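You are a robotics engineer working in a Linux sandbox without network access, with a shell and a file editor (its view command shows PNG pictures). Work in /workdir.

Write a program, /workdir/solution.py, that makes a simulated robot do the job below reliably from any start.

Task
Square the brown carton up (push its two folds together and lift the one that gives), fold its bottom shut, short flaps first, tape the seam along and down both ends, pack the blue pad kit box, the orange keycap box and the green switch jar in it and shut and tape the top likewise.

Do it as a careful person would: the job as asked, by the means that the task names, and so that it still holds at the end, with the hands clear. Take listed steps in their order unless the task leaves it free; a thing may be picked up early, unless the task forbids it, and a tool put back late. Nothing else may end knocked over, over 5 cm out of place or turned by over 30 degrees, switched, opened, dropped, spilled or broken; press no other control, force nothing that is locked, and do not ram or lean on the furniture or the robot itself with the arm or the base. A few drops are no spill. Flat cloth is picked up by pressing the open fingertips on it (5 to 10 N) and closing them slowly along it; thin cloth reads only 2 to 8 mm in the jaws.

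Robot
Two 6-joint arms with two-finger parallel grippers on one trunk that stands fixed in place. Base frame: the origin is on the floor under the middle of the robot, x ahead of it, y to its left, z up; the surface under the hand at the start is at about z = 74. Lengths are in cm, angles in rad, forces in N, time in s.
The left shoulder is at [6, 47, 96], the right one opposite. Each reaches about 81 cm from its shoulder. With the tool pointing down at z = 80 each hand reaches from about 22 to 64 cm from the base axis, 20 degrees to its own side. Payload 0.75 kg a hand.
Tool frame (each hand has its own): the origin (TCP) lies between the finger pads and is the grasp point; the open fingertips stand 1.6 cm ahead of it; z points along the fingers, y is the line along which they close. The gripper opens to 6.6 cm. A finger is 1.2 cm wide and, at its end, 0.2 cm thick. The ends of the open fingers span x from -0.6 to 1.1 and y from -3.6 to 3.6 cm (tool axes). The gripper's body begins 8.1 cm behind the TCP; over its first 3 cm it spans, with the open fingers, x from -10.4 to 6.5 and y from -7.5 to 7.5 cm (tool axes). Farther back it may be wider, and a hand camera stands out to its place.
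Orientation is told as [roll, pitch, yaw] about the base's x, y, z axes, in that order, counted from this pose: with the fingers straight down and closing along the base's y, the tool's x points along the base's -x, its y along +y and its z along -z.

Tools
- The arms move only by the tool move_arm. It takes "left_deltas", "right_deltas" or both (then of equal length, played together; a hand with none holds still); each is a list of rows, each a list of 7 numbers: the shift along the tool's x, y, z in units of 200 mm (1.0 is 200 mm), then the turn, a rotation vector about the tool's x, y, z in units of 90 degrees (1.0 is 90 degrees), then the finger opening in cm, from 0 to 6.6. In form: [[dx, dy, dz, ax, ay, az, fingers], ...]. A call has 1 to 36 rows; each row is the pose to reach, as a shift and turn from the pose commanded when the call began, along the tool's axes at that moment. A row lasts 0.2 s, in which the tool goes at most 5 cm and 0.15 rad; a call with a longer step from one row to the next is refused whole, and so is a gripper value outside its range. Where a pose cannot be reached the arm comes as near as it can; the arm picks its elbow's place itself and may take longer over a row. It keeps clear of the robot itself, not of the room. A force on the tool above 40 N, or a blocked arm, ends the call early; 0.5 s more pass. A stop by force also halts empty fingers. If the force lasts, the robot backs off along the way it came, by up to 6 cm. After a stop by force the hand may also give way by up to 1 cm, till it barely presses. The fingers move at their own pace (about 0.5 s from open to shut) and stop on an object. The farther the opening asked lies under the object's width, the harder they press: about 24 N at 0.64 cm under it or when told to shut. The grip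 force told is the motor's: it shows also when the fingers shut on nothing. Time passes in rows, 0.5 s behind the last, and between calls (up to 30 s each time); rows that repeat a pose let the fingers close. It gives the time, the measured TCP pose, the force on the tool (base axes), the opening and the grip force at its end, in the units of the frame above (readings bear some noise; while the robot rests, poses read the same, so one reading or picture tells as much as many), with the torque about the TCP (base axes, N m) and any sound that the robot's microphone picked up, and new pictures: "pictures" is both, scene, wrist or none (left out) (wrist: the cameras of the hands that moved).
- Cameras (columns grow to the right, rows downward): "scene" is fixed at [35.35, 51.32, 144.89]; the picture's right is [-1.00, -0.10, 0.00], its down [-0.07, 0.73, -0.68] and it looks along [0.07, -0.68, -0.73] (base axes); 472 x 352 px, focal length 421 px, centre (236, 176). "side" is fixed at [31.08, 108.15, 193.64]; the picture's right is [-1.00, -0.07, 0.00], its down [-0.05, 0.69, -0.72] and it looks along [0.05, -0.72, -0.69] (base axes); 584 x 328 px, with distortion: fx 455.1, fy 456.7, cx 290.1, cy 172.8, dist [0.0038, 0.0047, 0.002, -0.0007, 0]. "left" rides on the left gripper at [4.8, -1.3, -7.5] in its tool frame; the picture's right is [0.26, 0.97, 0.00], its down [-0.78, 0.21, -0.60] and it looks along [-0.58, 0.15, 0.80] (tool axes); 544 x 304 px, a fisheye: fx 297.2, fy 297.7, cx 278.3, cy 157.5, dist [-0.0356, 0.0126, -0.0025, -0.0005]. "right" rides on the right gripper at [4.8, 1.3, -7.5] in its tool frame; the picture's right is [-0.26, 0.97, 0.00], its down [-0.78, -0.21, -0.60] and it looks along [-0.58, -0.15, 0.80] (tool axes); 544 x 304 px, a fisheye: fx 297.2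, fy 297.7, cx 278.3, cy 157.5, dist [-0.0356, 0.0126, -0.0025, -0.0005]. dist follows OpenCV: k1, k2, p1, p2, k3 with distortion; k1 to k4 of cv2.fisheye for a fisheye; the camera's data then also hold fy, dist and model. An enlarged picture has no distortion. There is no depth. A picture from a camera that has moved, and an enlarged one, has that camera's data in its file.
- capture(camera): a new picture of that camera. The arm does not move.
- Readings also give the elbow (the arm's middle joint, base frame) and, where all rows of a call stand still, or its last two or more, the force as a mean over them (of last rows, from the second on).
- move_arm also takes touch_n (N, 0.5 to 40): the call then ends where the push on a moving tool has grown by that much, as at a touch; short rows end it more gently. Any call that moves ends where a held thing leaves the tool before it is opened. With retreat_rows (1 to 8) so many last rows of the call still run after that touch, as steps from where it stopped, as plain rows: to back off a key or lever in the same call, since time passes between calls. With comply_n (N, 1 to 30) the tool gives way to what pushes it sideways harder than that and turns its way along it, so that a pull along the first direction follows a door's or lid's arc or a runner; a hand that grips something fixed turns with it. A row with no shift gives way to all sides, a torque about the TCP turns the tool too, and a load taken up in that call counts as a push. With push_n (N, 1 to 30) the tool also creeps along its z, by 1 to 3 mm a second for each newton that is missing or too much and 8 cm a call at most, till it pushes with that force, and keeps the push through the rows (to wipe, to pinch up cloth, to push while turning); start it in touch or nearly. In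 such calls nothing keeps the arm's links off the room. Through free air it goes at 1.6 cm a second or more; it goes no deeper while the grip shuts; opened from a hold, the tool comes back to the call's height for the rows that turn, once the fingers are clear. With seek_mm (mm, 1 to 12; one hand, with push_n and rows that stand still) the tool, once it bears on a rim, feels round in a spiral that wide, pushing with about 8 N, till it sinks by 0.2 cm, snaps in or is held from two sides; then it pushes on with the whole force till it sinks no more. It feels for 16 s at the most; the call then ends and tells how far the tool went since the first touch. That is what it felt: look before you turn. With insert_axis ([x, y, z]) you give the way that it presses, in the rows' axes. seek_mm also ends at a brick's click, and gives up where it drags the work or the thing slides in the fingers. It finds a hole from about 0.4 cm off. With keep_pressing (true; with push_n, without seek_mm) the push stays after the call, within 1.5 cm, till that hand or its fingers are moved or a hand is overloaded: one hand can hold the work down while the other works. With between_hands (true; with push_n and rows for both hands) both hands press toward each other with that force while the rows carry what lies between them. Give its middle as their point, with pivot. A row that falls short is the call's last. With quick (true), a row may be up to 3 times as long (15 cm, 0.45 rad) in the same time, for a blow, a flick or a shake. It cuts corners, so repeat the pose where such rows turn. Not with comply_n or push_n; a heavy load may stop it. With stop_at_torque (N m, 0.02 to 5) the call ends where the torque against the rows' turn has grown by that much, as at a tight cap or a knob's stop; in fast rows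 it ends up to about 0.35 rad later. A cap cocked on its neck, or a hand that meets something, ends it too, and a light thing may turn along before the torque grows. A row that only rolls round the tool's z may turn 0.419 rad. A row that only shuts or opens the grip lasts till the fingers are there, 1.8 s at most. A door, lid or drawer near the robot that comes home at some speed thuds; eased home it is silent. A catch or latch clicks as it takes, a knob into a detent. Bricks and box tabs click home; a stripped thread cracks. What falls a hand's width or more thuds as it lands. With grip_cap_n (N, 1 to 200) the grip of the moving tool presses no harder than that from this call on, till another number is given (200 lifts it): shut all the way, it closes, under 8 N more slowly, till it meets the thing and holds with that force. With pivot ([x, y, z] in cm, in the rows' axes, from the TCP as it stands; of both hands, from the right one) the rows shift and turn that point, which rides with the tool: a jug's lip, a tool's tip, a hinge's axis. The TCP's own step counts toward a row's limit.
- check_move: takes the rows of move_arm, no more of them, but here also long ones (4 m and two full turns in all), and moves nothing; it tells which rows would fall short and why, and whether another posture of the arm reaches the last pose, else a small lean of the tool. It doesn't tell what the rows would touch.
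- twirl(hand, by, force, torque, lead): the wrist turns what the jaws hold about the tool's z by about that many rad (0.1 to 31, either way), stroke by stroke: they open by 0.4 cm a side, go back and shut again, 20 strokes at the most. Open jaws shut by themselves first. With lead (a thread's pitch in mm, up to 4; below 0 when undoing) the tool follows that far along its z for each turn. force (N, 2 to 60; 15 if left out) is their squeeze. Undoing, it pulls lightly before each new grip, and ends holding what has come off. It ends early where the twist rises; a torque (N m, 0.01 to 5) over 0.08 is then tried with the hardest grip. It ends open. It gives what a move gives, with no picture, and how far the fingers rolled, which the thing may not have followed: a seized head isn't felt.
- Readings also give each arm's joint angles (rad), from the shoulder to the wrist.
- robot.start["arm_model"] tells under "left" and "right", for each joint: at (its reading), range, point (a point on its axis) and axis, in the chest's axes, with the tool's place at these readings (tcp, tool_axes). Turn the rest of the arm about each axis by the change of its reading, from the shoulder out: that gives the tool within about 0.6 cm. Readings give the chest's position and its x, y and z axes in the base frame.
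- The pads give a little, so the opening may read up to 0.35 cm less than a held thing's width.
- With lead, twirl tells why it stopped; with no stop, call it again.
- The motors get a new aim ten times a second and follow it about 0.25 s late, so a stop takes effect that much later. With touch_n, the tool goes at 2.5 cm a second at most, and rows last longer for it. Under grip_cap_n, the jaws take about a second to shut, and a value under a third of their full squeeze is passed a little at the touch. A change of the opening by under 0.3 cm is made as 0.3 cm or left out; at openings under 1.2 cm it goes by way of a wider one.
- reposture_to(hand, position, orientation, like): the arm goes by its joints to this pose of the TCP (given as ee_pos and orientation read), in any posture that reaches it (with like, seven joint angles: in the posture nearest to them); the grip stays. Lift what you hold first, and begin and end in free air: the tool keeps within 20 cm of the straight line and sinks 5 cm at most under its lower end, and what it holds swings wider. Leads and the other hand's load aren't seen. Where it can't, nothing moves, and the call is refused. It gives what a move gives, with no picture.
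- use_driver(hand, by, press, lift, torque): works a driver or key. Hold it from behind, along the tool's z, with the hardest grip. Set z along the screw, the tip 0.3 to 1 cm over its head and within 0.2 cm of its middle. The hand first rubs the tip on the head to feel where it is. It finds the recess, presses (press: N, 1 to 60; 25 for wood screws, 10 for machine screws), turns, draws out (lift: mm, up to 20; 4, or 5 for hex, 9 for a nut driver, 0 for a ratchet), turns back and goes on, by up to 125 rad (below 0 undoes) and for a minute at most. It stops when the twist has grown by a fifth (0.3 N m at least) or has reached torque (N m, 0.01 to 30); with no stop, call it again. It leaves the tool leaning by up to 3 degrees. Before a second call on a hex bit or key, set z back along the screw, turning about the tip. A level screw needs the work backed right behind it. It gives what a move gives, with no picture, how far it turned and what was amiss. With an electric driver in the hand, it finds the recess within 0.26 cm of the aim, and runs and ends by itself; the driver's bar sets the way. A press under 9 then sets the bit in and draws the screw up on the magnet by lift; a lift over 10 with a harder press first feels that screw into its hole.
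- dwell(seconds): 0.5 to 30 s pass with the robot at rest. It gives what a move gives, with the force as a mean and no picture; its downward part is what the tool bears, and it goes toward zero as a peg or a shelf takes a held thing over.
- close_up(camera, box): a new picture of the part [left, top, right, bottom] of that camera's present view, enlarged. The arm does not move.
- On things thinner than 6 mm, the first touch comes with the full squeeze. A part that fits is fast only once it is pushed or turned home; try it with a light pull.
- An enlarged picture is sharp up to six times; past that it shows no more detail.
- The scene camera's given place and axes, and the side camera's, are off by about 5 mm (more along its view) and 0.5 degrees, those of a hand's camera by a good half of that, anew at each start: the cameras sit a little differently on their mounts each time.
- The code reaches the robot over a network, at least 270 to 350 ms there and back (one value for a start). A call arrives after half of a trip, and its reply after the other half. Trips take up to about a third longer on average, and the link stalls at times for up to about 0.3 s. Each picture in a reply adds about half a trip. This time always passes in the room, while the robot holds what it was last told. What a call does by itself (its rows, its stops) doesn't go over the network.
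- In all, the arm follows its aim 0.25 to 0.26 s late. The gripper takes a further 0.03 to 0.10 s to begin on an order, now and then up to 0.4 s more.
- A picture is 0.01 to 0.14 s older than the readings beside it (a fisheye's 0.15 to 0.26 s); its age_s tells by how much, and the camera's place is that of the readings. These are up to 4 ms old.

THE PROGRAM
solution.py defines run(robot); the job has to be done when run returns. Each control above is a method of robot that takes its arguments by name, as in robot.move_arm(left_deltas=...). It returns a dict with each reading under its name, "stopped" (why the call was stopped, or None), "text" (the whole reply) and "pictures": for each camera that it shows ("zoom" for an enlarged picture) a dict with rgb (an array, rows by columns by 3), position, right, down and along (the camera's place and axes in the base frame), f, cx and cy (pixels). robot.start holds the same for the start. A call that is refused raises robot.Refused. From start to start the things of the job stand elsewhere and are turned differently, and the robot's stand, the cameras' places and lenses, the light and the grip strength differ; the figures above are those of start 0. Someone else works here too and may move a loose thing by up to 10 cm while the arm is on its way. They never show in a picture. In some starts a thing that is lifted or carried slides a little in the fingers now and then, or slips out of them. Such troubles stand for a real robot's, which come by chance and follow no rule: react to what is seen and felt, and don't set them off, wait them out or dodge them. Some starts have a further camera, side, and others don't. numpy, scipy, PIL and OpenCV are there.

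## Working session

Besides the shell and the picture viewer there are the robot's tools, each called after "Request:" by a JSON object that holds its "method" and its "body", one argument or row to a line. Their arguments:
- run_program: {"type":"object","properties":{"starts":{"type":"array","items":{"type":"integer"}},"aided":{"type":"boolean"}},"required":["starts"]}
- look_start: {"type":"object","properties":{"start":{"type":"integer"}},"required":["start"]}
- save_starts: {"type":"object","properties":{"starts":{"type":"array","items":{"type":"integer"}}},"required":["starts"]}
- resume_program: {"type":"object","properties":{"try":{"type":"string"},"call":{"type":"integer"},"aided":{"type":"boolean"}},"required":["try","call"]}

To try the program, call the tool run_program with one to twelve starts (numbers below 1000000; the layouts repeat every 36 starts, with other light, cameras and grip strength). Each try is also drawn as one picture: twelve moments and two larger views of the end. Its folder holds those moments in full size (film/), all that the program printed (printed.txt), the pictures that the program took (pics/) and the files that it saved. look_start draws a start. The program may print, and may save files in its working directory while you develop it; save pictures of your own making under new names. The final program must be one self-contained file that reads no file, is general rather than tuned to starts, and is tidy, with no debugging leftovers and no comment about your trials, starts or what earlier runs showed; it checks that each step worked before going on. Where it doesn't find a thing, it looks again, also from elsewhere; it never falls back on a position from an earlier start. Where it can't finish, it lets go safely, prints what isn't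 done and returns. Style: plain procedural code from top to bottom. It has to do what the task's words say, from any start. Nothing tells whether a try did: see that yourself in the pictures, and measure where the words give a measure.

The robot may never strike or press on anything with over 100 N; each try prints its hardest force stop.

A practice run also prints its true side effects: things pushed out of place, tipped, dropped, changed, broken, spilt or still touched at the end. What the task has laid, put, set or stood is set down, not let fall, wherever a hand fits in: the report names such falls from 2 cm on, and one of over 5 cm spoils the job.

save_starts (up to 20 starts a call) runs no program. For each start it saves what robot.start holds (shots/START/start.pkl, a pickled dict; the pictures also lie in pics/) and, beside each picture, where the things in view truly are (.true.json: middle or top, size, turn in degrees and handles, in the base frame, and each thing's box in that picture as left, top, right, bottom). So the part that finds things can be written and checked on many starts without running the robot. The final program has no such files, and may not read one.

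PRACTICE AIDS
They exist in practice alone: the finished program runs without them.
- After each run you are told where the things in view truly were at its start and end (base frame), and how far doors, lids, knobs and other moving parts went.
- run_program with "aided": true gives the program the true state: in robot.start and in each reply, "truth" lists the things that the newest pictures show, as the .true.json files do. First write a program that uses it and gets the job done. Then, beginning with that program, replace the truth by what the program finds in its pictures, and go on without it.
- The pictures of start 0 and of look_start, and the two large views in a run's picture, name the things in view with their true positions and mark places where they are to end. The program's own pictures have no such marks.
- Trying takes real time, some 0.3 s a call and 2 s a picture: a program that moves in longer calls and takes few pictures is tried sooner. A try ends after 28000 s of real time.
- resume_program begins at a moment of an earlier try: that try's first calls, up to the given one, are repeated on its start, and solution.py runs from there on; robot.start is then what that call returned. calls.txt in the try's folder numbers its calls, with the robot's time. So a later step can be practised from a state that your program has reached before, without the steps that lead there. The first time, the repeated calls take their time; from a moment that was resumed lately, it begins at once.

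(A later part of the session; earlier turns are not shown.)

View /workdir/v/m.png

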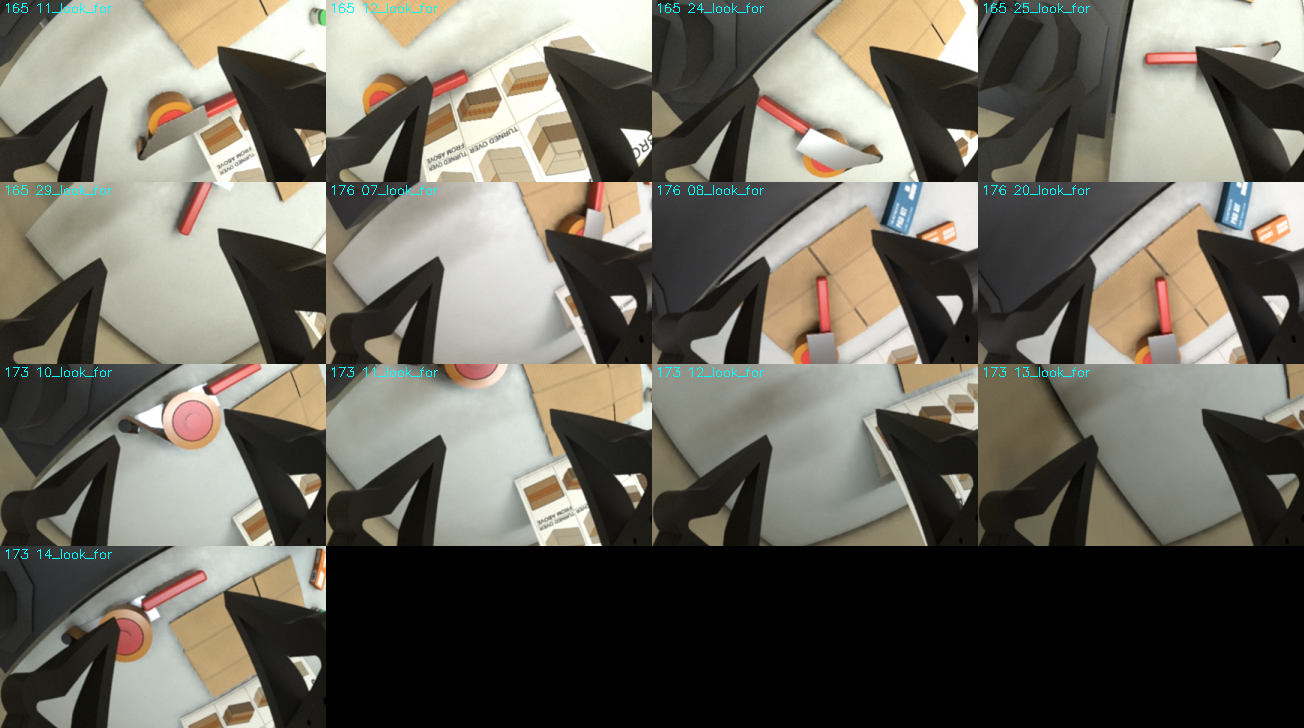

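```bash
cd /workdir && ls && wc -l src/*.py && cat src/c_job.py | head -400
```

```text
__pycache__
alld.sh
build.py
calib.py
cstat.py
dev.py
dg.sh
dm.py
dry.py
e1.py
e2.py
e3.py
ed.py
final.py
last.sh
lg.sh
lib.py
mont.py
pics
rect.py
reg.py
runs
scan.py
search.py
search2.py
search3.py
shots
snd.py
solution.py
src
start0
t1.py
t10.py
t11.py
t12.py
t13.py
t14.py
t15.py
t16.py
t17.py
t18.py
t19.py
t2.py
t20.py
t21.py
t22.py
t23.py
t24.py
t25.py
t3.py
t30.py
t31.py
t32.py
t33.py
t34.py
t4.py
t40.py
t41.py
t5.py
t50.py
t51.py
t52.py
t53.py
t54.py
t55.py
t56.py
t57.py
t58.py
t59.py
t6.py
t60.py
t61.py
t62.py
t7.py
t8.py
t9.py
t9b.py
topview.py
tp.sh
v
vt.py
   299 src/a_motion.py
   326 src/b_find.py
   154 src/b_truth.py
   246 src/b_vision.py
  1074 src/c_job.py
    44 src/d_main.py
    72 src/devhead.py
    21 src/t_probe.py
    24 src/t_x.py
  2260 total


# ---------------------------------------------------------------- looking round

PACK_PITCH = 16
PACK_LEANS = [(PACK_PITCH, 0)]
ANY_LEANS = [(pitch, tilt) for tilt in (0, 8, -8, 14, -14) for pitch in (0, 10, -10, 20, -20, 30, -30, 40, -40)]
GUN_STOP = 36.0
FLIP_ROLL = {'left': 10, 'right': 35}
UPRIGHT, SPREAD, CREASED, SHUT = np.array([(0, 0, 0, 0), (0, 0, -30, -30), (90, 90, 50, 50), (90, 90, 90, 90)])


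def work_place(end):
    """Where the carton stands while that end is shut: its middle, its seam's direction and the height of its top."""
    x = max(35, min(S['edge'] + 7.5, 36), S['edge'] + 5.5)
    if end == 'bottom':
        return vec(x, -6 + 0.5 * (x - 35), TABLE), way(-14 - 1.7 * (x - 35)), TABLE + FLAP + WALL + BOARD
    return vec(x, -2.5, TABLE), way(-14 - 0.8 * (x - 35)), TABLE + WALL + 2 * BOARD + 0.1


def look_at(c, height):
    """Both hands' cameras look down at a place from either side."""
    eyes = {h: vec(np.clip(c[0] - 20, 14, 24), SIDE[h] * max(SIDE[h] * c[1] + 19, 8), TABLE + 39.5 + 0.8 * height) for h in HANDS}
    go_clear(**{h: look_pose(h, eyes[h], at(c, TABLE + height)) for h in HANDS})
    return look('left', 'right', 'scene')


def find_tube(c, u=None):
    """The lying carton: its front wall's middle, its direction and the angle at its left fold; and the views of it."""
    for shift in vec((0, -5, 0), (5, -9, 0), (-3, 2, 0)):
        views = look_at(c + shift, 3)
        yaws, search = (range(-130, -49, 8), 22) if u is None else (heading(u) + np.arange(-16, 17, 8), 8)
        x, share, errors = see_tube(views, c, yaws, search)
        told_tube(x, share)  #dev
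        if share > 0.5:
            learn(views, errors)
            break
        u = None
    need(share > 0.3, 'the lying carton is not found')
    return at(x, TABLE), way(x[2]), x[3], views


def find_standing(c, f, top, *states):
    """The standing carton, its flaps being about as in one of these states: its place, direction and flap angles; and the views of it."""
    for shift, search, spins in ((0, 6, [0]), (3, 12, [0]), (-3, 16, [0, 45, 90, -45])):
        views = look_at(c + shift * f, top - TABLE - 5)
        fits = [see_standing(views, c, turn(UP, spin) @ f, flaps, 0 if top > TABLE + WALL + FLAP else 90, search) for flaps in states for spin in spins]
        x, share, errors = best_fit(views, standing, BROWN, fits)
        told_standing(x, share)  #dev
        if share > 0.45:
            learn(views, errors)
            S['carton'] = x
            return at(x, TABLE), way(x[2]), x[4:8], list(map(corrected, views, errors))
    raise Failed('the carton does not stand as it should')


def find_item(name, views=()):
    """Looks for a thing in these views, then where it last lay, then all over the table."""
    seen = next(filter(None, (spot_item(view, name) for view in views)), None)
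    last = [S['items'][name][0]] if name in S['items'] else []
    for p in last + [vec(x, y, TABLE) for x, y in ((38, 18), (54, 16), (42, 34), (54, 0), (32, 6))]:
        if not seen:
            go_clear(left=look_pose('left', vec(np.clip(p[0] - 16, 18, 36), max(p[1], 10) + 8, TABLE + 36), p))
            seen = spot_item(*look('left'), name)
    need(seen, f'the {name} is not found')
    told_item(name, seen)  #dev
    S['items'][name] = seen


def find_gun(views=()):
    """Looks for the tape gun in these views, then where it last lay, then all over the table's right side; and squarely at it."""
    def look_for(p):
        go_clear(right=look_pose('right', vec(max(p[0] - 16, 20), p[1] + 3, TABLE + 36), p))
        return spot_gun(*look('right'))

    seen = next(filter(None, map(spot_gun, views)), None)
    last = [S['lies'][0]] if 'lies' in S else []
    for p in last + [vec(x, y, TABLE) for x, y in ((44, -52), (28, -52), (28, -36), (44, -34), (58, -44), (50, -66), (30, -22))]:
        if not seen:
            seen = look_for(p)
            if seen and np.linalg.norm(seen[0] - p) > 4:
                seen = look_for(seen[0]) or seen
    need(seen, 'the tape gun is not found')
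    told_gun(seen)  #dev
    S['lies'] = seen
    return seen


def survey():
    """Finds the carton, the things to pack, the tape gun and the free part of the table."""
    c, u, angle, views = find_tube(vec(41, -9, TABLE))
    views = views[:2]
    for eyes in ({'left': ((21, 27, 120), (42, 10)), 'right': ((24, -40, 118), (46, -46))},
                 {'left': ((24, 36, 120), (44, 28)), 'right': ((22, -18, 118), (33, -18))}):
        go_clear(**{h: look_pose(h, vec(*eye), at(target, TABLE)) for h, (eye, target) in eyes.items()})
        views += look(*HANDS)
    for name in ITEMS:
        find_item(name, views[2::2])
    S['home'] = find_gun(views[3:4])[:2]
    bare = bare_table(views)
    S['edge'] = table_edge(bare)
    log('edge', S['edge'], EDGES[int(os.getcwd().split('start')[-1]) % 36])  #dev
    S['free'] = bare | (clearance([item_outline(*item) for item in S['items'].values()] + [outline(c, u, -11, 26, -13, 13)]) < 3.5)
    S['free'][:int(2 * S['edge'])] = 0
    return c, u


# ---------------------------------------------------------------- the three things to pack

def hover(tcp, r, height):
    """Above a grasp, and so far back that the hand's camera keeps the thing in view."""
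    return tcp + height / r[2, 2] * r[:, 2] + 0.35 * (height - 3.4) * unit(at(r[:, 0], 0)), r


def off_carton(tcp, r):
    """Whether the hand, coming down to this pose, passes the spread flaps of the carton that is being packed."""
    place, f, _ = work_place('top')
    hull = tcp + HAND_HULL @ r.T - place
    return np.all((hull @ np.cross(UP, f) > 14) | (abs(hull @ f) > 14.5))


def item_grasps(p, along, size, leans):
    """The poses of the left hand that take the thing across its width, the most natural first."""
    length, width, height = size
    natural = heading(shoulder('left') - p)
    ways = [heading(along), heading(along) + 180] if length > width else natural + np.arange(0, 360, 30)
    for pitch, tilt in leans:
        for az in sorted(ways, key=lambda a: abs(wrap(a - natural))):
            r = turn(way(az), tilt) @ axes(-UP - tan(pitch) * way(az), way(az))
            depth, ahead = (2.3, 1.3) if length > width else (1.8, 0.2)
            tcp = tip(at(p, TABLE + max(height - depth, 0.7)) - ahead * pitch / PACK_PITCH * way(az), r)[0]
            if reachable('left', tcp, r) and reachable('left', tcp + 8 * UP, r):
                yield tcp, r


def packable(p, along, size):
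    return any(off_carton(*grasp) for grasp in item_grasps(p, along, size, PACK_LEANS))


def holding(name):
    return -0.7 < opening('left') - S['items'][name][2][1] < 0.4


def take_item(name, leans):
    """Looks again and again on the way down, grips the thing and lifts it; gives the grasp, or None if it has to be tried anew."""
    p, along, size = S['items'][name]
    grasps = sorted(item_grasps(p, along, size, leans), key=lambda grasp: 'carton' in S and not off_carton(*grasp))
    if not grasps:
        return None
    tcp, r = grasps[0]
    go_clear(left=within_reach('left', at(hover(tcp, r, 8)[0], 99), r))
    for height, slack in ((8, 3), (3.4, 1.3)):
        move(left=within_reach('left', *hover(tcp, r, height)))
        settle(['left'])
        seen = see_item(*look('left'), name, [p], [heading(along)], [size], 3)
        told_item(name, seen)  #dev
        if not seen or np.linalg.norm(seen[0] - p) > slack:
            move(left=within_reach('left', *hover(tcp, r, 10)))
            return None
        m = turn(UP, wrap(heading(seen[1]) - heading(along), 180) * (size[0] > size[1]))
        tcp, r, p, along = seen[0] + m @ (tcp - p), m @ r, seen[0], m @ along
        S['items'][name] = (p, along, size)
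    if not move(left=[hover(tcp, r, 3.2), (tcp, r)], step=1.2) and held_up('left') < 1:
        fingers(0, ['left'], grip_cap_n=12)
        move(left=(tcp + 1.5 * UP, r), step=1)
    st('took ' + name[:4], ['left'])  #dev
    if holding(name):
        return tcp, r
    move(left=(tcp + 0.3 * UP, r) if opening('left') < 6 else (None, None))
    fingers(OPEN, ['left'], grip_cap_n=200)
    return None


def outline(c, u, a0, a1, b0, b1):
    n = np.cross(UP, u)
    return np.array([(c + a * u + b * n)[:2] for a, b in ((a0, b0), (a1, b0), (a1, b1), (a0, b1))])


def item_outline(p, along, size, more=0.0):
    a, b = size[0] / 2, size[1] / 2 + more
    return outline(p, along, -a, a, -b, b)


def clearance(shapes, free=1):
    """A map, two cells to the cm, of the distance from these outlines (below zero inside them) and from what is not free."""
    free = np.ones((200, 300), np.uint8) * free
    for shape in shapes:
        cv2.fillConvexPoly(free, cv2.convexHull(np.round((shape + (0, 75))[:, ::-1] * 2).astype(np.int32)), 0)
    return (cv2.distanceTransform(free, cv2.DIST_L2, 5) - cv2.distanceTransform(1 - free, cv2.DIST_L2, 5)) / 2


def least(field, shape):
    t = np.linspace(0, 1, 8)[:, None, None]
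    cells = np.round((shape * t + np.roll(shape, 1, 0) * (1 - t) + (0, 75)).reshape(-1, 2) * 2).astype(int)
    return field[np.clip(cells[:, 0], 0, 199), np.clip(cells[:, 1], 0, 299)].min()


def work_room(c, u, goal):
    """The outlines that the carton and the hands will sweep."""
    right = way(-90)
    zones = [np.vstack([outline(c, u, -11.5, 26.5, -13, 13), outline(goal, right, -11.5, 26.5, -13, 13)]),
             outline(goal, right, -17, 26, -13.5, 13.5), outline(goal, right, -26.5, 0, -6.5, 0.5)]
    for place, f, _ in map(work_place, ('bottom', 'top')):
        zones += [outline(place, f, -15, 19, -10, 10), outline(place, f, -3.5, 3.5, 0, 23)]
    return zones + [outline(place, f, -17, 17, 0, 17.5)]


def better_spots(name, zones, carton):
    """Free spots, the best first, for a thing that lies in these zones or cannot be packed from where it is; none if it may stay."""
    needed, (p, along, size) = clearance(zones), S['items'][name]
    now = least(needed, item_outline(p, along, size)) if packable(p, along, size) else -99
    taken = clearance([item_outline(*item, 0.5) for other, item in S['items'].items() if other != name] + [carton], S['free'])
    spots = []
    for q in [vec(x, y, TABLE) for x in range(24, 60) for y in range(8, 44) if now < -0.5]:
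        for direction in map(way, (0, 45, 90, 135) if size[0] > size[1] else [0]):
            room = least(taken, item_outline(q, direction, size, 1.0))
            free = least(needed, item_outline(q, direction, size)) if room > 1 else now
            if free > now + 1:
                far = max(np.linalg.norm((q - shoulder('left'))[:2]) - 53, 0)
                spots.append((min(free, 2) + 0.5 * min(room, 2.5) - 0.3 * far - 0.02 * np.linalg.norm(q - p), q, direction))
    return [spot[1:] for spot in sorted(spots, key=lambda spot: -spot[0])]


def placings(item, grasp, spots):
    """The poses within reach that set the held thing down on one of these spots, so that it can be packed from there."""
    (p, along, size), (tcp, r) = item, grasp
    for spot, direction in spots:
        if packable(spot, direction, size):
            turns = [turn(UP, heading(direction) - heading(along) + k) for k in range(0, 360, 180 if size[0] > size[1] else 30)]
            for end, m in sorted(((spot + m @ (tcp - p), m @ r) for m in turns), key=lambda e: abs(joints('left', *e)[5])):
                if reachable('left', end, m) and reachable('left', end + 6 * UP, m) and ('carton' not in S or off_carton(end, m)):
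                    yield end, m


def set_aside(name, spots):
    """Carries a thing to one of these spots, or back if the way is blocked, and looks where it lies."""
    if not any(packable(*spot, S['items'][name][2]) for spot in spots):
        return log('no spot', name[:4], S['items'][name][0]) if spots else None  #dev
        #final return
    grasp = take_item(name, ANY_LEANS)
    if grasp:
        (p, along, size), (tcp, r) = S['items'][name], grasp
        goals = next(placings(S['items'][name], grasp, spots), grasp), grasp
        log('aside', name[:4], p[:2], goals[0][0][:2])  #dev
        move(left=(tcp + 6 * UP, r), step=2)
        for end, m in goals:
            if holding(name) and not (travel(left=(end + 6 * UP, m)) or move(left=(end + 2.5 * UP, m), step=2)):
                break
        if holding(name):
            settle(['left'])
            move(left=(end - 0.2 * UP, m), step=1)
        end, m = pose('left')
        S['items'][name] = (at(end + m @ r.T @ (p - tcp), TABLE), way(heading(m @ r.T @ along)), size)
        fingers(OPEN, ['left'], grip_cap_n=200)
        move(left=within_reach('left', end + 10 * UP, m))
    find_item(name)


def clear_room(zones, carton):
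    for name in list(ITEMS) * 4:
        set_aside(name, better_spots(name, zones, carton))


def put_in(name, grasp, c, f):
    """Lowers the thing across the carton onto its floor, the hand leaning so that it clears the walls."""
    l, (tcp, r) = np.cross(UP, f), grasp
    width = S['items'][name][2][1]
    end = {'blue pad kit box': -1, 'orange keycap box': 1}.get(name, 0)
    inside = r.T @ (S['items'][name][0] - tcp)
    m = turn(l, -17 * end) @ axes(-UP - tan(PACK_PITCH) * l, l)
    foot = at(c, TABLE + 2 * BOARD) + (end * (4 + width / 2) * f + width / 2 * sin(17) * UP if end else -2 * l - BOARD * UP)

    def carry(height, inward=3.0):
        return within_reach('left', foot + height * UP - end * inward * f - m @ inside, m)

    move(left=[(tcp + 8 * UP, r), within_reach('left', at(tcp, 98), r)])
    if holding(name):
        travel(left=carry(20))
    if holding(name):
        move(left=carry(16), step=1.5)
        settle(['left'])
        move(left=[carry(10), carry(3), carry(1.2), carry(1.2, 0)], step=1.2)
        st('in', ['left']); DEV.get('zoom') and (told_in(c, f), zoom('in', c + 9 * UP, 16), shot('in', 'left'))  #dev
        move(left=carry(-0.2, 0), step=0.6)
        st('down', ['left']); DEV.get('zoom') and told_in(c, f)  #dev
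        fingers(min(OPEN, width + 1.2), ['left'], grip_cap_n=200)
        DEV.get('zoom') and (told_in(c, f), zoom('open', c + 9 * UP, 16))  #dev
        move(left=[shifted('left', 3 * UP - 1.2 * end * f), carry(10, 2), carry(19, 2)], step=2)
    fingers(OPEN, ['left'], grip_cap_n=200)


def pack(c, f, top):
    """Packs the things one by one, each until it shows inside the carton; gives the carton's place and flap angles."""
    c, f, flaps, views = find_standing(c, f, top, SPREAD)
    for name in ITEMS:
        for _ in range(6):
            find_item(name)
            set_aside(name, better_spots(name, [outline(c, f, -17, 17, -17, 16)], outline(c, f, -12, 12, -12, 12)))
            grasp = take_item(name, PACK_LEANS)
            if grasp:
                put_in(name, grasp, c, f)
                c, f, flaps, views = find_standing(c, f, top, SPREAD)
                told_packed(c, f)  #dev
                if shows_inside(views, c, f, name):
                    del S['items'][name]
                    break
        need(name not in S['items'], f'the {name} is not packed')
        mark('packed')  #dev
    return c, f, flaps


# ---------------------------------------------------------------- squaring the carton

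def squaring_place(gun, nose):
    """Where the flat carton has to lie so that the right hand, leaning at its fold, keeps off the tape gun."""
    roll, handle = (gun + turn(UP, heading(nose)) @ p for p in (GUN_ROLL, vec(-10, -0.75, 0)))
    x = max(np.clip(roll[0] - 5.5, 37, 39), S['edge'] + 9)
    return vec(x, max(-9, roll[1] + (38 if roll[0] > 40 else 46), min(handle[1] + 42, -2)), TABLE)


def finger_on(hand, p, spot):
    """The pose that has the shut fingers' end at p, leaning as far as it takes to reach spot."""
    out = at(spot - shoulder(hand), 0)
    lean = np.clip(3 * (np.linalg.norm(out) - 50) + 0.75 * (spot[2] - TABLE), 0, 24)
    return tip(p, axes(tan(lean) * unit(out) - UP, SIDE[hand] * np.cross(out, UP)), 0)


def drag(c, u, goal, yaw, spots, top, above, press):
    """Presses the fingertips on these spots of the carton and slides it to goal, turning it by yaw."""
    def spot(hand, t, z):
        return at(c + t * (goal - c) + turn(UP, heading(u) + t * yaw) @ spots[hand], z)

    def touch(hand, t, z):
        return finger_on(hand, spot(hand, t, z), max((spot(hand, k, top) for k in (0, 1)), key=lambda p: np.linalg.norm(p - shoulder(hand))))

    over = {h: touch(h, 0, top + above) for h in spots}
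    travel(**{h: (*within_reach(h, p + vec(0, 6 * SIDE[h], 2), r), 0) for h, (p, r, _) in over.items()})
    move(**{h: within_reach(h, p, r) for h, (p, r, _) in over.items()})
    settle(spots)
    move(**{h: touch(h, 0, top + 1.6) for h in spots}, step=0.8)
    bear_down(spots, press)
    st('press', spots)  #dev
    z = {h: (S['aim'][h][0] + S['aim'][h][1] @ vec(0.4, 0, 1.6))[2] for h in spots}
    move(**{h: [touch(h, t, z[h]) for t in (0.25, 0.5, 0.75, 1)] for h in spots}, step=1)
    st('dragged', spots)  #dev
    move(**{h: shifted(h, np.clip(at(S['aim'][h][0] - pose(h)[0], 0), -1, 1)) for h in spots}, step=0.5)
    move(**{h: [(*pose(h), 0), within_reach(h, pose(h)[0] + 8 * UP, pose(h)[1])] for h in spots})


def drag_flat(c, u, goal, angle):
    """Slides the flat carton until it lies square before the robot at goal; or, out of the left hand's reach, half way there."""
    spots, yaw = {'left': vec(-7, -8, 0), 'right': vec(20, -5, 0)}, wrap(-90 - heading(u))
    spot = c + turn(UP, heading(u)) @ spots['left']
    if not reachable('left', *finger_on('left', spot, spot)[:2], 0.03):
        spots, yaw, goal = {'right': vec(7.5, 0, 0) - 3 * turn(UP, -heading(u)) @ unit(c - goal)}, 0, c + 8 * unit(goal - c)
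    drag(c, u, goal, yaw, spots, TABLE + 2 * BOARD, 6.3 + WIDTH * sin(angle), 0.35)
    return goal, turn(UP, yaw) @ u


def fold_stop(c, u, push, height, lean=32, g=0.0):
    """The left hand's pose with its fingertips at the left fold."""
    n = np.cross(UP, u)
    r = axes(tan(lean) * u - UP, -n)
    return tip(c - 3 * n + (push - LENGTH / 2) * u + (height + g * sin(lean)) * UP, r, g, np.sign(r[2, 1]) * g / 2)


def right_fold(c, u, angle, push, press):
    return c - 3 * np.cross(UP, u) + (LENGTH / 2 + (WIDTH - press) * cos(angle) - push) * u + (BOARD + (WIDTH - press) * sin(angle)) * UP


def pop_open(c, u, fork, prop):
    """Pushes the two folds together and lifts the right one. Each hand's lower finger is a foot that sets how high the other meets the fold."""
    r = axes(-tan(29) * u - UP, -np.cross(UP, u))
    lift = dict.fromkeys(HANDS, 0.0)

    def stop(push, height, lean=32):
        return fold_stop(c, u, push, height + lift['left'], lean, prop)

    def forked(p):
        return tip(p + lift['right'] * UP, r, fork, np.sign(r[2, 1]) * (fork / 2 + 0.2))

    def edge(out, height):
        return forked(right_fold(c, u, 0, -out, 0) + (height + fork / 2 + 0.2 - BOARD) * UP)

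    def lever(*steps):
        """Gives the distance that is left between the hands."""
        move(left=[stop(min(p, 1.5), -0.2, np.clip(a - 10, 32, 43)) for a, p in steps], right=[forked(right_fold(c, u, a, p, a / 200)) for a, p in steps], step=0.7)
        return gap(pose('left'), pose('right'))[0]

    travel(left=stop(-2, 7), right=edge(2, 7))
    settle()
    move(left=stop(-2, 1.6), right=edge(2, 1.6), step=0.8)
    bear_down(HANDS, 0.42)
    table = {h: pose(h)[0][2] for h in HANDS}
    lift.update(left=table['left'] - stop(0, 0)[0][2], right=table['right'] - edge(0, 0)[0][2])
    log('lift', np.round(list(lift.values()), 2).tolist(), fork, prop)  #dev
    low = dict.fromkeys(HANDS, 0.15)
    move(left=stop(-2, 0.8), right=edge(2, 0.8))
    for out in (1.9, 1.6, 1.2, 0.8, 0.3, -0.3):
        move(left=stop(-out, low['left']), right=edge(out, low['right']), step=0.5)
```

```bash
cd /workdir && sed -n 400,760p src/c_job.py
```

```text
        move(left=stop(-out, low['left']), right=edge(out, low['right']), step=0.5)
        for h in HANDS:
            hover = pose(h)[0][2] - table[h]
            low[h] += 0.15 if hover < 0.03 and out > 0.5 else min(0.14 - hover, 0)
    log('hover', [round(pose(h)[0][2] - table[h], 2) for h in HANDS], 'span', round(gap(pose('left'), pose('right'))[0], 2))  #dev
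    move(left=[stop(p, low['left'] - 0.1) for p in (0.7, 1.1, 1.4, 1.7)], step=0.3,
         right=[edge(-0.9, low['right']), edge(-1.3, 1.7), edge(-1.9, 1.7), edge(-2.5, 1.7)])
    given = lever((14, 2.2)) - lever((22, 1.7), (35, 1.0))
    log('given', round(given, 2)); st('35'); note('35')  #dev
    if given > 0.6:
        lever((50, 0.5), (65, 0.3), (80, 0.3), (90, 0.2), (75, 0), (60, 0), (45, -0.3), (32, -1))
    else:
        lever((22, 1.2), (8, 1.0), (3, 0))
    move(left=shifted('left', -2 * u + 2 * UP), right=shifted('right', 3 * u + UP), step=0.8)


def bend_square(c, u, angle):
    """With the left fold stopped, the right hand goes astride the raised fold and bends the walls so far past square that they stay square."""
    r = axes(-tan(35) * u - UP, -np.cross(UP, u))

    def astride(deg, push=0.0, press=0.0):
        g, back = np.interp(deg, (55, 90), (3.2, 4.5)), 3.35 - 2.2 * max(tan(deg - 90), 0)
        return tip(right_fold(c, u, deg, push, press) - back * u + BOARD * UP, r, g, np.sign(r[2, 1]) * g / 2)

    def clear(deg, push, rise=0.6):
        p, _, g = astride(deg, push)
        return p + rise * UP, r, g

    travel(left=fold_stop(c, u, -2, 7), right=clear(angle, -4, 5))
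    settle()
    move(left=fold_stop(c, u, -2, 1.6), right=clear(angle, -4, 1), step=0.8)
    bear_down(['left'], 0.42)
    lift = pose('left')[0][2] - fold_stop(c, u, 0, 0)[0][2]
    steps = np.linspace(angle, 90, 7)
    move(left=fold_stop(c, u, -0.4, lift + 0.1), right=clear(angle, -0.6, 0.8), step=0.7)
    stopped = move(left=[fold_stop(c, u, 0.3, lift - 0.15, np.clip(a - 10, 32, 43)) for a in steps], right=[clear(a, 0.3) for a in steps], step=0.7)
    st('90', ['right']); note('90')  #dev
    if stopped or not bear_down(['right'], 0.5, 2.5):
        move(right=[clear(a, -1) for a in (80, 65, 50, 35)], step=1)
        move(left=shifted('left', -2 * u + 2 * UP), right=shifted('right', 4 * u + UP), step=1)
        return
    press = astride(90)[0][2] - S['aim']['right'][0][2]
    log('press', round(press, 2))  #dev
    move(right=astride(95, 0, press), step=0.7)
    move(left=[fold_stop(c, u, -6, 3, 43), fold_stop(c, u, -16, 18, 43)])
    for a in range(100, 137, 6):
        move(right=astride(a, 0, press - 0.4 * (a > 115)), step=0.8)
    st('136', ['right']); note('136')  #dev
    wait(4)
    for a in range(130, 89, -8):
        move(right=astride(a, 0, press - 0.8), step=0.6)
    for by in (u + 1.5 * UP, 2 * u + 3.5 * UP):
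        move(right=shifted('right', by), step=0.8)


def square(c, u, goal):
    """Makes a square tube of the flat carton; gives its place, direction and angle."""
    feet = [(1.3, 0), (1.55, 0), (1.05, 0), (1.3, 0.35), (1.8, 0), (0.8, 0.35), (1.3, 0)]
    for _ in range(20):
        c, u, angle, _ = find_tube(c, u)
        mark('tube')  #dev
        if 80 < angle < 104:
            return c, u, angle
        astray = max(np.linalg.norm(c - goal), abs(heading(u) + 90) / 2.5)
        if astray > (1.6 if angle < 9 else 5.5) and angle < 50:
            c, u = drag_flat(c, u, goal, angle)
        elif angle >= 9:
            bend_square(c, u, angle)
        elif feet:
            pop_open(c, u, *feet.pop(0))
    raise Failed('the carton is not squared up')


def stand_up(c, u, angle):
    """Takes the lying tube by its upper wall and stands it bottom up on the work place."""
    w = np.cross(UP, u)
    r = axes(w, u)
    middle = c + 7.5 * cos(angle) * u + (BOARD + 7.5 * sin(angle)) * UP
    edge = c + 15 * cos(angle) * u + (BOARD * 1.5 + 15 * sin(angle)) * UP - (WALL / 2 + FLAP) * w
    travel(right=(*within_reach('right', at(c, 101) - 5 * w + 12 * u, axes(-UP, u - w)), OPEN))

    def enter(depth, rise=0.0):
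        poses = [(edge + depth * w + (rise - max(depth, 0) / 2 * tan(dip)) * UP, turn(-u, dip) @ r) for dip in range(0, 27, 2)]
        return next((p for p in poses if reachable('right', *p)), poses[-1])

    if move(right=[enter(-3.5, 6), enter(-3.5, 0.8)] + [enter(d) for d in (-1, 2, 5, 7, 8.6)], step=1.5):
        return move(right=[enter(-3.5, 0.8), enter(-3.5, 8)], step=1.5)
    fingers(0, ['right'])
    st('pinch', ['right'])  #dev
    place, f, _ = work_place('bottom')
    via, yaw = vec(37, -11, TABLE), wrap(heading(-f) - heading(u))

    def carry(p, height, pitch, spin=0.0):
        m = turn(UP, spin) @ turn(-u, pitch)
        return at(p, TABLE + height) + m @ (edge + 8.6 * w - middle), m @ r

    path = [carry(middle + t * (via - middle), h, a) for t, h, a in ((0, 9.9, 0), (0.4, 13.9, 15), (0.8, 15.9, 35), (1, 16.4, 55), (1, 16.2, 75), (1, 15.4, 90))]
    path += [carry(via, 15.4, 90, t * yaw) for t in (0.33, 0.66, 1)] + [carry(place, 15.4, 90, yaw)]
    for _ in range(3):
        if move(right=path, step=2) and opening('right') > 0.1:
            path = [shifted('right', vec(2, 0, 1))] + path[np.argmin([gap(p, pose('right'))[1] for p in path]):]
        else:
            break
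    move(right=carry(place, WALL / 2 + FLAP - 0.3, 90, yaw), step=0.7)
    fingers(3, ['right'])
    move(right=shifted('right', 13 * UP))


def shift_carton(c, f, top, goal, g):
    """Takes the open carton by its right long flap and wall and sets it down where it should stand."""
    def grip(p, f, rise):
        return at(p, top + FLAP - BOARD - 7.5 + rise) - (WIDTH + BOARD) / 2 * np.cross(UP, f), axes(-UP, -f)

    travel(right=(*within_reach('right', *grip(c, f, 12)), OPEN))
    settle(['right'])
    move(right=[within_reach('right', *grip(c, f, 8)), grip(c, f, 0)], step=1.5)
    fingers(0, ['right'])
    move(right=[grip(c, f, 1.2), grip(goal, g, 1.2), grip(goal, g, -0.2)], step=1)
    fingers(4, ['right'])
    move(right=within_reach('right', *grip(goal, g, 13)))


# ---------------------------------------------------------------- flaps

def flap_pose(hand, c, f, top, long, angle, radius, g, lean, back, rise=0.0):
    """The hand's pose that has its outer fingertip on a flap, leaning outward and toward the shoulder; and the flap's own way."""
    inward = -SIDE[hand] * np.cross(UP, f) if long else SIDE[hand] * f
    x = -f if long else SIDE[hand] * np.cross(UP, f)
    hinge = at(c, top - BOARD * (1 if long else 2)) - (WIDTH if long else LENGTH) / 2 * inward
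    along, out = sin(angle) * inward + cos(angle) * UP, sin(angle) * UP - cos(angle) * inward
    for more in range(0, 21, 2):
        r = axes(tan(lean) * inward - tan(back + more) * x - UP, x)
        p = tip(hinge + radius * along + BOARD * out + rise * UP, r, abs(g), -np.sign(r[:, 1] @ inward) * g / 2)
        if stretch(hand, *p[:2]) < REACH:
            break
    return p, along


def both(step):
    return step if isinstance(step, dict) else dict.fromkeys(HANDS, step)


def flap_moves(place, steps, step=1.0):
    return move(**{h: [flap_pose(h, *place, *both(s)[h])[0] for s in steps] for h in both(steps[0])}, step=step)


def flap_approach(place, first):
    """Comes in along each flap, which lies a good twenty degrees inside of its first step, and from above."""
    paths = {}
    for h, s in both(first).items():
        (p, r, g), _ = flap_pose(h, *place, *s)
        along = flap_pose(h, *place, min(s[0] + 22, 0), *s[1:])[1]
        paths[h] = [(p + 3 * along + (1.5 + 2 * np.hypot(*along[:2]) + 1.5 * (s[2] < 0)) * UP, r, g), (p + 3 * along, r, g), (p, r, g)]
    travel(**{h: path[0] for h, path in paths.items()})
    move(**paths, step=1.5)
    settle()


def flap_push(place, steps):
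    """Pushes flaps through these steps, making up for what each arm trails; tells whether they went freely."""
    trail = {h: np.zeros(3) for h in HANDS}
    for step in map(both, steps):
        goals = {h: flap_pose(h, *place, *s) for h, s in step.items()}
        for _ in range(3):
            stopped = move(**{h: (p - trail[h], r, g) for h, ((p, r, g), _) in goals.items()}, step=0.7)
            flap_note(step, place) if DEV.get('flaps') else None  #dev
            if stopped or any(opening(h) > abs(s[2]) + 0.8 or held_up(h) > 3.5 for h, s in step.items()):
                log('  flap blocked'); flap_note(step, place); zoom('blocked', at(place[0], place[2] + 2), 17)  #dev
                return False
            behind = 0
            for h, ((p, _, _), along) in goals.items():
                miss = trail[h] + 0.8 * (pose(h)[0] - p)
                miss -= (miss @ along) * along * (step[h][0] < 100)
                miss *= min(1, 3 / max(np.linalg.norm(miss), 1e-6))
                behind = max(behind, np.linalg.norm(miss - trail[h]) * (step[h][0] < 60))
                trail[h] = miss
            if behind < 0.5:
                break
    return True


def flap_leave():
    move(**{h: (*pose(h), 4.5) for h in HANDS}, step=1.5)
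    move(**{h: within_reach(h, at(pose(h)[0], 103), pose(h)[1]) for h in HANDS}, step=1.5)


SHORT_STEPS = [(-24, 5, 5, 8, 24), (5, 5, 4.4, 14, 24), (20, 5, 4.4, 17, 23), (36, 5, 4.4, 21, 20), (54, 5, 4.4, 26, 15),
               (72, 5, 4.4, 29, 10), (90, 5, 4.4, 30, 7), (98, 4.8, 2.6, 27, 6), (108, 4.6, 0, 22, 6), (122, 4.5, 0, 15, 5),
               (133, 4.4, 0, 11, 5), (142, 4.3, 0, 7, 5), (149, 4.3, 0, 5, 5), (155, 4.3, 0, 4, 5)]
LONG_STEPS = [(-35, 5.2, 4.8, 28, 0), (-15, 5, 4.4, 28, 0), (5, 5.2, 4.2, 30, 0), (15, 5.2, 4.2, 32, 0), (25, 5.2, 4.2, 36, 0), (36, 5.2, 4.2, 40, 0),
              (48, 5.1, 4.2, 46, 0), (62, 5, 3.6, 51, 0), (78, 4.8, 2.6, 50, 0), (93, 4.8, 1.6, 46, 0)]
LONG_HOLD = (94, 4, 0, 42, 0)
LONG_RELEASE = [(70, 5, 1.6, 44, 0), (45, 5.2, 1.6, 42, 0), (30, 5.5, 1.6, 42, 0, 5)]


def fold_shorts(c, f, top, now, most):
    """Folds the short flaps in and creases them, bent past flat, so that they stay down."""
    place = (c, f, top, False)
    steps = [{h: max((t for t in SHORT_STEPS if t[0] <= min(s[0], most[h]))) for h in HANDS} for s in SHORT_STEPS if s[0] > min(min(now) - 35, 60)]
    flap_approach(place, {h: (min(s[0], angle - 24), *s[1:]) for (h, s), angle in zip(steps[0].items(), now)})
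    if not flap_push(place, steps[1:] + steps[-1:]):
        return flap_leave()
    flap_moves(place, [(120, 4.3, 0, 14, 5), (90, 4.5, 0, 14, 8), (60, 5, 0, 14, 14), (60, 5, 0, 14, 26, 8)], 1.5)


def long_start(now):
    return min(now, 0) - 22, 5.2, 4.8, 28, 0


def long_steps(now):
    """The steps that bring a long flap from this angle to flat."""
    return [s for s in LONG_STEPS if s[0] > now - 10]


def fold_longs(c, f, top, now):
    """Folds and creases both long flaps at once."""
    place = (c, f, top, True)
    flap_approach(place, dict(zip(HANDS, map(long_start, now))))
    if not flap_push(place, long_steps(min(*now, 0)) + LONG_STEPS[-1:]):
        return flap_leave()
    flap_moves(place, LONG_RELEASE, 1.5)


def fold_longs_in_turn(c, f, top, now):
    """The left hand, astride its long flap, keeps the near short flap down while the right folds the other; then it folds its own."""
    place, now = (c - 5 * f, f, top, True), np.minimum(now, 0)
    flap_approach(place, {'left': (now[0] - 22, 5.5, OPEN, 12, 5), 'right': long_start(now[1])})
    astride = (0, -1.4, 5.8, 10, 5)
    steps = [{'left': (-65, 2.3, OPEN, 12, 5)}, {'left': astride}] + [{'left': astride, 'right': s} for s in long_steps(now[1])[:-1] + [LONG_HOLD]]
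    if not flap_push(place, steps):
        return flap_leave()
    flap_moves(place, [{'left': s} for s in ((-70, 2, OPEN, 12, 5), (-45, 5.5, OPEN, 15, 5), (-38, 5, 4.8, 28, 0))], 1.5)
    if not flap_push(place, [{'left': s} for s in long_steps(-8) + LONG_STEPS[-1:]]):
        return flap_leave()
    flap_moves(place, LONG_RELEASE, 1.5)


def fold_last_long(c, f, top, now):
    """One hand presses its flap shut and so keeps the carton in place while the other folds the flap that still stands."""
    place, (hand, other) = (c, f, top, True), [HANDS[k] for k in np.argsort(now)]
    flap_approach(place, {hand: long_start(min(now)), other: long_steps(20)[0]})
    if not flap_push(place, [{other: s} for s in long_steps(40)[:-1] + [LONG_HOLD, (99, *LONG_HOLD[1:])]]):
        return flap_leave()
    if not flap_push(place, [{hand: s} for s in long_steps(min(*now, 0)) + LONG_STEPS[-1:]]):
        return flap_leave()
    flap_moves(place, LONG_RELEASE, 1.5)


def spread_longs(c, f, top):
    """Hooks the long flaps from inside and bends them outward to make room for the hand."""
    place = (c, f, top, True)
    flap_approach(place, (24, 5.2, -OPEN, 8, 8))
    flap_push(place, [(angle, 5.2, -OPEN, 8, 8) for angle in (0, -12, -24, -36, -50, -64)])
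    note('spread')  #dev
    flap_moves(place, [(-45, 5.2, -OPEN, 8, 8), (-15, 5.5, -OPEN, 8, 8), (-15, 5.5, -OPEN, 8, 8, 8)], 1.5)


# ---------------------------------------------------------------- taping

def gun_path(c, nose):
    """From the lying gun's handle up to where it has swung against the hand, which lies back on the way to keep the gun nearly level."""
    tcp = at(c, TABLE + 2.9) + turn(UP, heading(nose)) @ GUN_GRIP
    options = sorted(((yaw, roll) for yaw in range(-10, 11, 2) for roll in range(-6, 7, 2)), key=np.linalg.norm)
    for back in range(35, -1, -5):
        for yaw, roll in options:
            r = turn(UP, yaw) @ turn(nose, roll) @ axes(-UP, nose)
            path = [(at(tcp + 5 * (a / 62) ** 2 * nose, TABLE + 20.85 * sin(a + 8)), turn(np.cross(nose, UP), back * a / (62 - back)) @ r)
                    for a in np.linspace(0, 62 - back, 5)]
            path.append((path[-1][0] + UP, path[-1][1]))
            q = np.array([joints('right', *p) for p in path + [(path[-1][0] + 12 * UP, path[-1][1]), (tcp + 9 * UP, r)]])
            if np.ptp(q[:, 5]) < 1.2 and np.abs(q[:, 5]).max() < HIGH[5] - 0.06 and q[:, 4].min() > 0.2:
                return path
    raise Failed('the tape gun is out of reach')


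def gun_pose(c, f, top, a, h, lean, across=0.0):
    """The right hand's pose that has the roller a along the seam and h over it, the gun leaning toward the robot as nearly so as the arm reaches."""
    l, (roller, gun) = np.cross(UP, f), S['gun']
    turns = [turn(l, -lean - more) @ np.column_stack([-UP, f, -l]) @ gun.T for more in sorted(range(-12, 13), key=abs)]
    poses = [(at(c, top + h) + a * f + across * l - r @ roller, r) for r in turns]
    return min(poses, key=lambda p: max(stretch('right', *p), REACH + 0.4))


def roller_at(c, f, top):
    """How far the roller is along the seam, and how high over it."""
    p, r = pose('right')
    return np.array([f, UP]) @ (p + r @ S['gun'][0] - at(c, top))


def holding_gun():
    return 1.6 < opening('right') < 2.8 and S['grip']['right'] == 0 and S['reply']['right_grasp_force'] > 3


def grip_gun(c, nose, side, path):
    """Comes down to the path's start, looking at the gun on the way, and grips its handle loosely; gives the path as corrected, or None."""
    travel(right=(path[0][0] + 14 * UP, path[0][1], OPEN))
    for height in (10, 4):
        move(right=(path[0][0] + height * UP, path[0][1]))
        settle(['right'])
        seen = see_gun(*look('right'), [np.r_[c[:2], heading(nose)]], 3, side, True)
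        told_gun(seen and seen[1:])  #dev
        if not seen or np.linalg.norm(seen[1] - c) > 2.8:
            return None
        across = np.cross(UP, nose)
        shift = (seen[1] - c + (path[0][0] - c) @ nose * (seen[2] - nose)) @ across * across
        c, path = c + shift, [(p + shift, r) for p, r in path]
    if not move(right=(*path[0], 5), step=1.5):
        fingers(0, ['right'], grip_cap_n=10)
    return path if holding_gun() else None


def tip_gun(c, nose, side):
    """Pushes the gun that stands on edge over onto its plate."""
    toward, spot = np.sign(side) * np.cross(UP, nose), at(c + 2 * nose, TABLE + 8.5)
    path = [finger_on('right', spot + k * toward + h * UP, spot) for k, h in ((-6.5, 9), (-6.5, 0), (4, 0), (2, 9))]
    travel(right=path[0])
    move(right=path[1:], step=1.2)


def turn_gun_over(c, nose):
    """Lifts the gun by its handle's end until it hangs, stands it on its nose and lays it down on its plate."""
    tcp, r = gun_path(c + turn(UP, heading(nose)) @ vec(-5.2, 3.5, 0), nose)[0]
    path = grip_gun(c, nose, 180, [within_reach('right', tcp + 14 * (a / 90) ** 2 * nose + 28 * sin(a) * UP, r) for a in range(0, 91, 15)])
    foot, r = vec(max(52, S['edge'] + 22), S['home'][0][1], TABLE), axes(-UP, way(180))
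    if path and not move(right=path[1:], step=1.5):
        fingers(0, ['right'], grip_cap_n=200)
        travel(right=within_reach('right', foot + vec(2.9, 0, 30), r))
        st('hanging', ['right'])  #dev
    if holding_gun() and not move(right=within_reach('right', foot + vec(2.9, 0, 27.5), r), step=1):
        fingers(0, ['right'], grip_cap_n=10)
        bear_down(['right'], 0.3, 5)
        st('on nose', ['right'])  #dev
        arm = vec(2.9, 0, pose('right')[0][2] - TABLE)
        move(right=[within_reach('right', foot + turn(way(90), -a) @ arm, r) for a in range(10, 91, 10)], step=1.2)
        st('laid', ['right'])  #dev
        S['lies'] = (foot - 15 * way(0), way(0), 0)
    fingers(5, ['right'], grip_cap_n=200)
    move(right=within_reach('right', *shifted('right', 9 * UP)[:2]))


def lift_gun(c, nose):
    """Lifts the gun's handle in a loose grip, so that it swings against the hand, and then holds it tight."""
    path = grip_gun(c, nose, 0, gun_path(c, nose))
    if path:
        move(right=path[1:], step=1.5)
    fingers(0 if holding_gun() else 5, ['right'], grip_cap_n=200)
    st('gun up', ['right'])  #dev
    if holding_gun():
        move(right=within_reach('right', at(path[-1][0], 102), path[-1][1]))
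    gun = axes(vec(cos(GUN_STOP), 0, -sin(GUN_STOP)), vec(sin(GUN_STOP), 0, cos(GUN_STOP))).T
    S['gun'] = (gun @ (GUN_ROLLER - GUN_GRIP + 0.5 * way(0)), gun)


def take_gun():
    """Picks the gun up, after laying it on its plate if it has fallen otherwise. Its home follows half way where someone has moved it."""
    last = S['lies'][0]
    c, nose, side = find_gun()
    if np.linalg.norm(c - last) > 4:
        S['home'] = (S['home'][0] + (c - last) / 2, S['home'][1])
    for _ in range(8):
        if side == 180:
```

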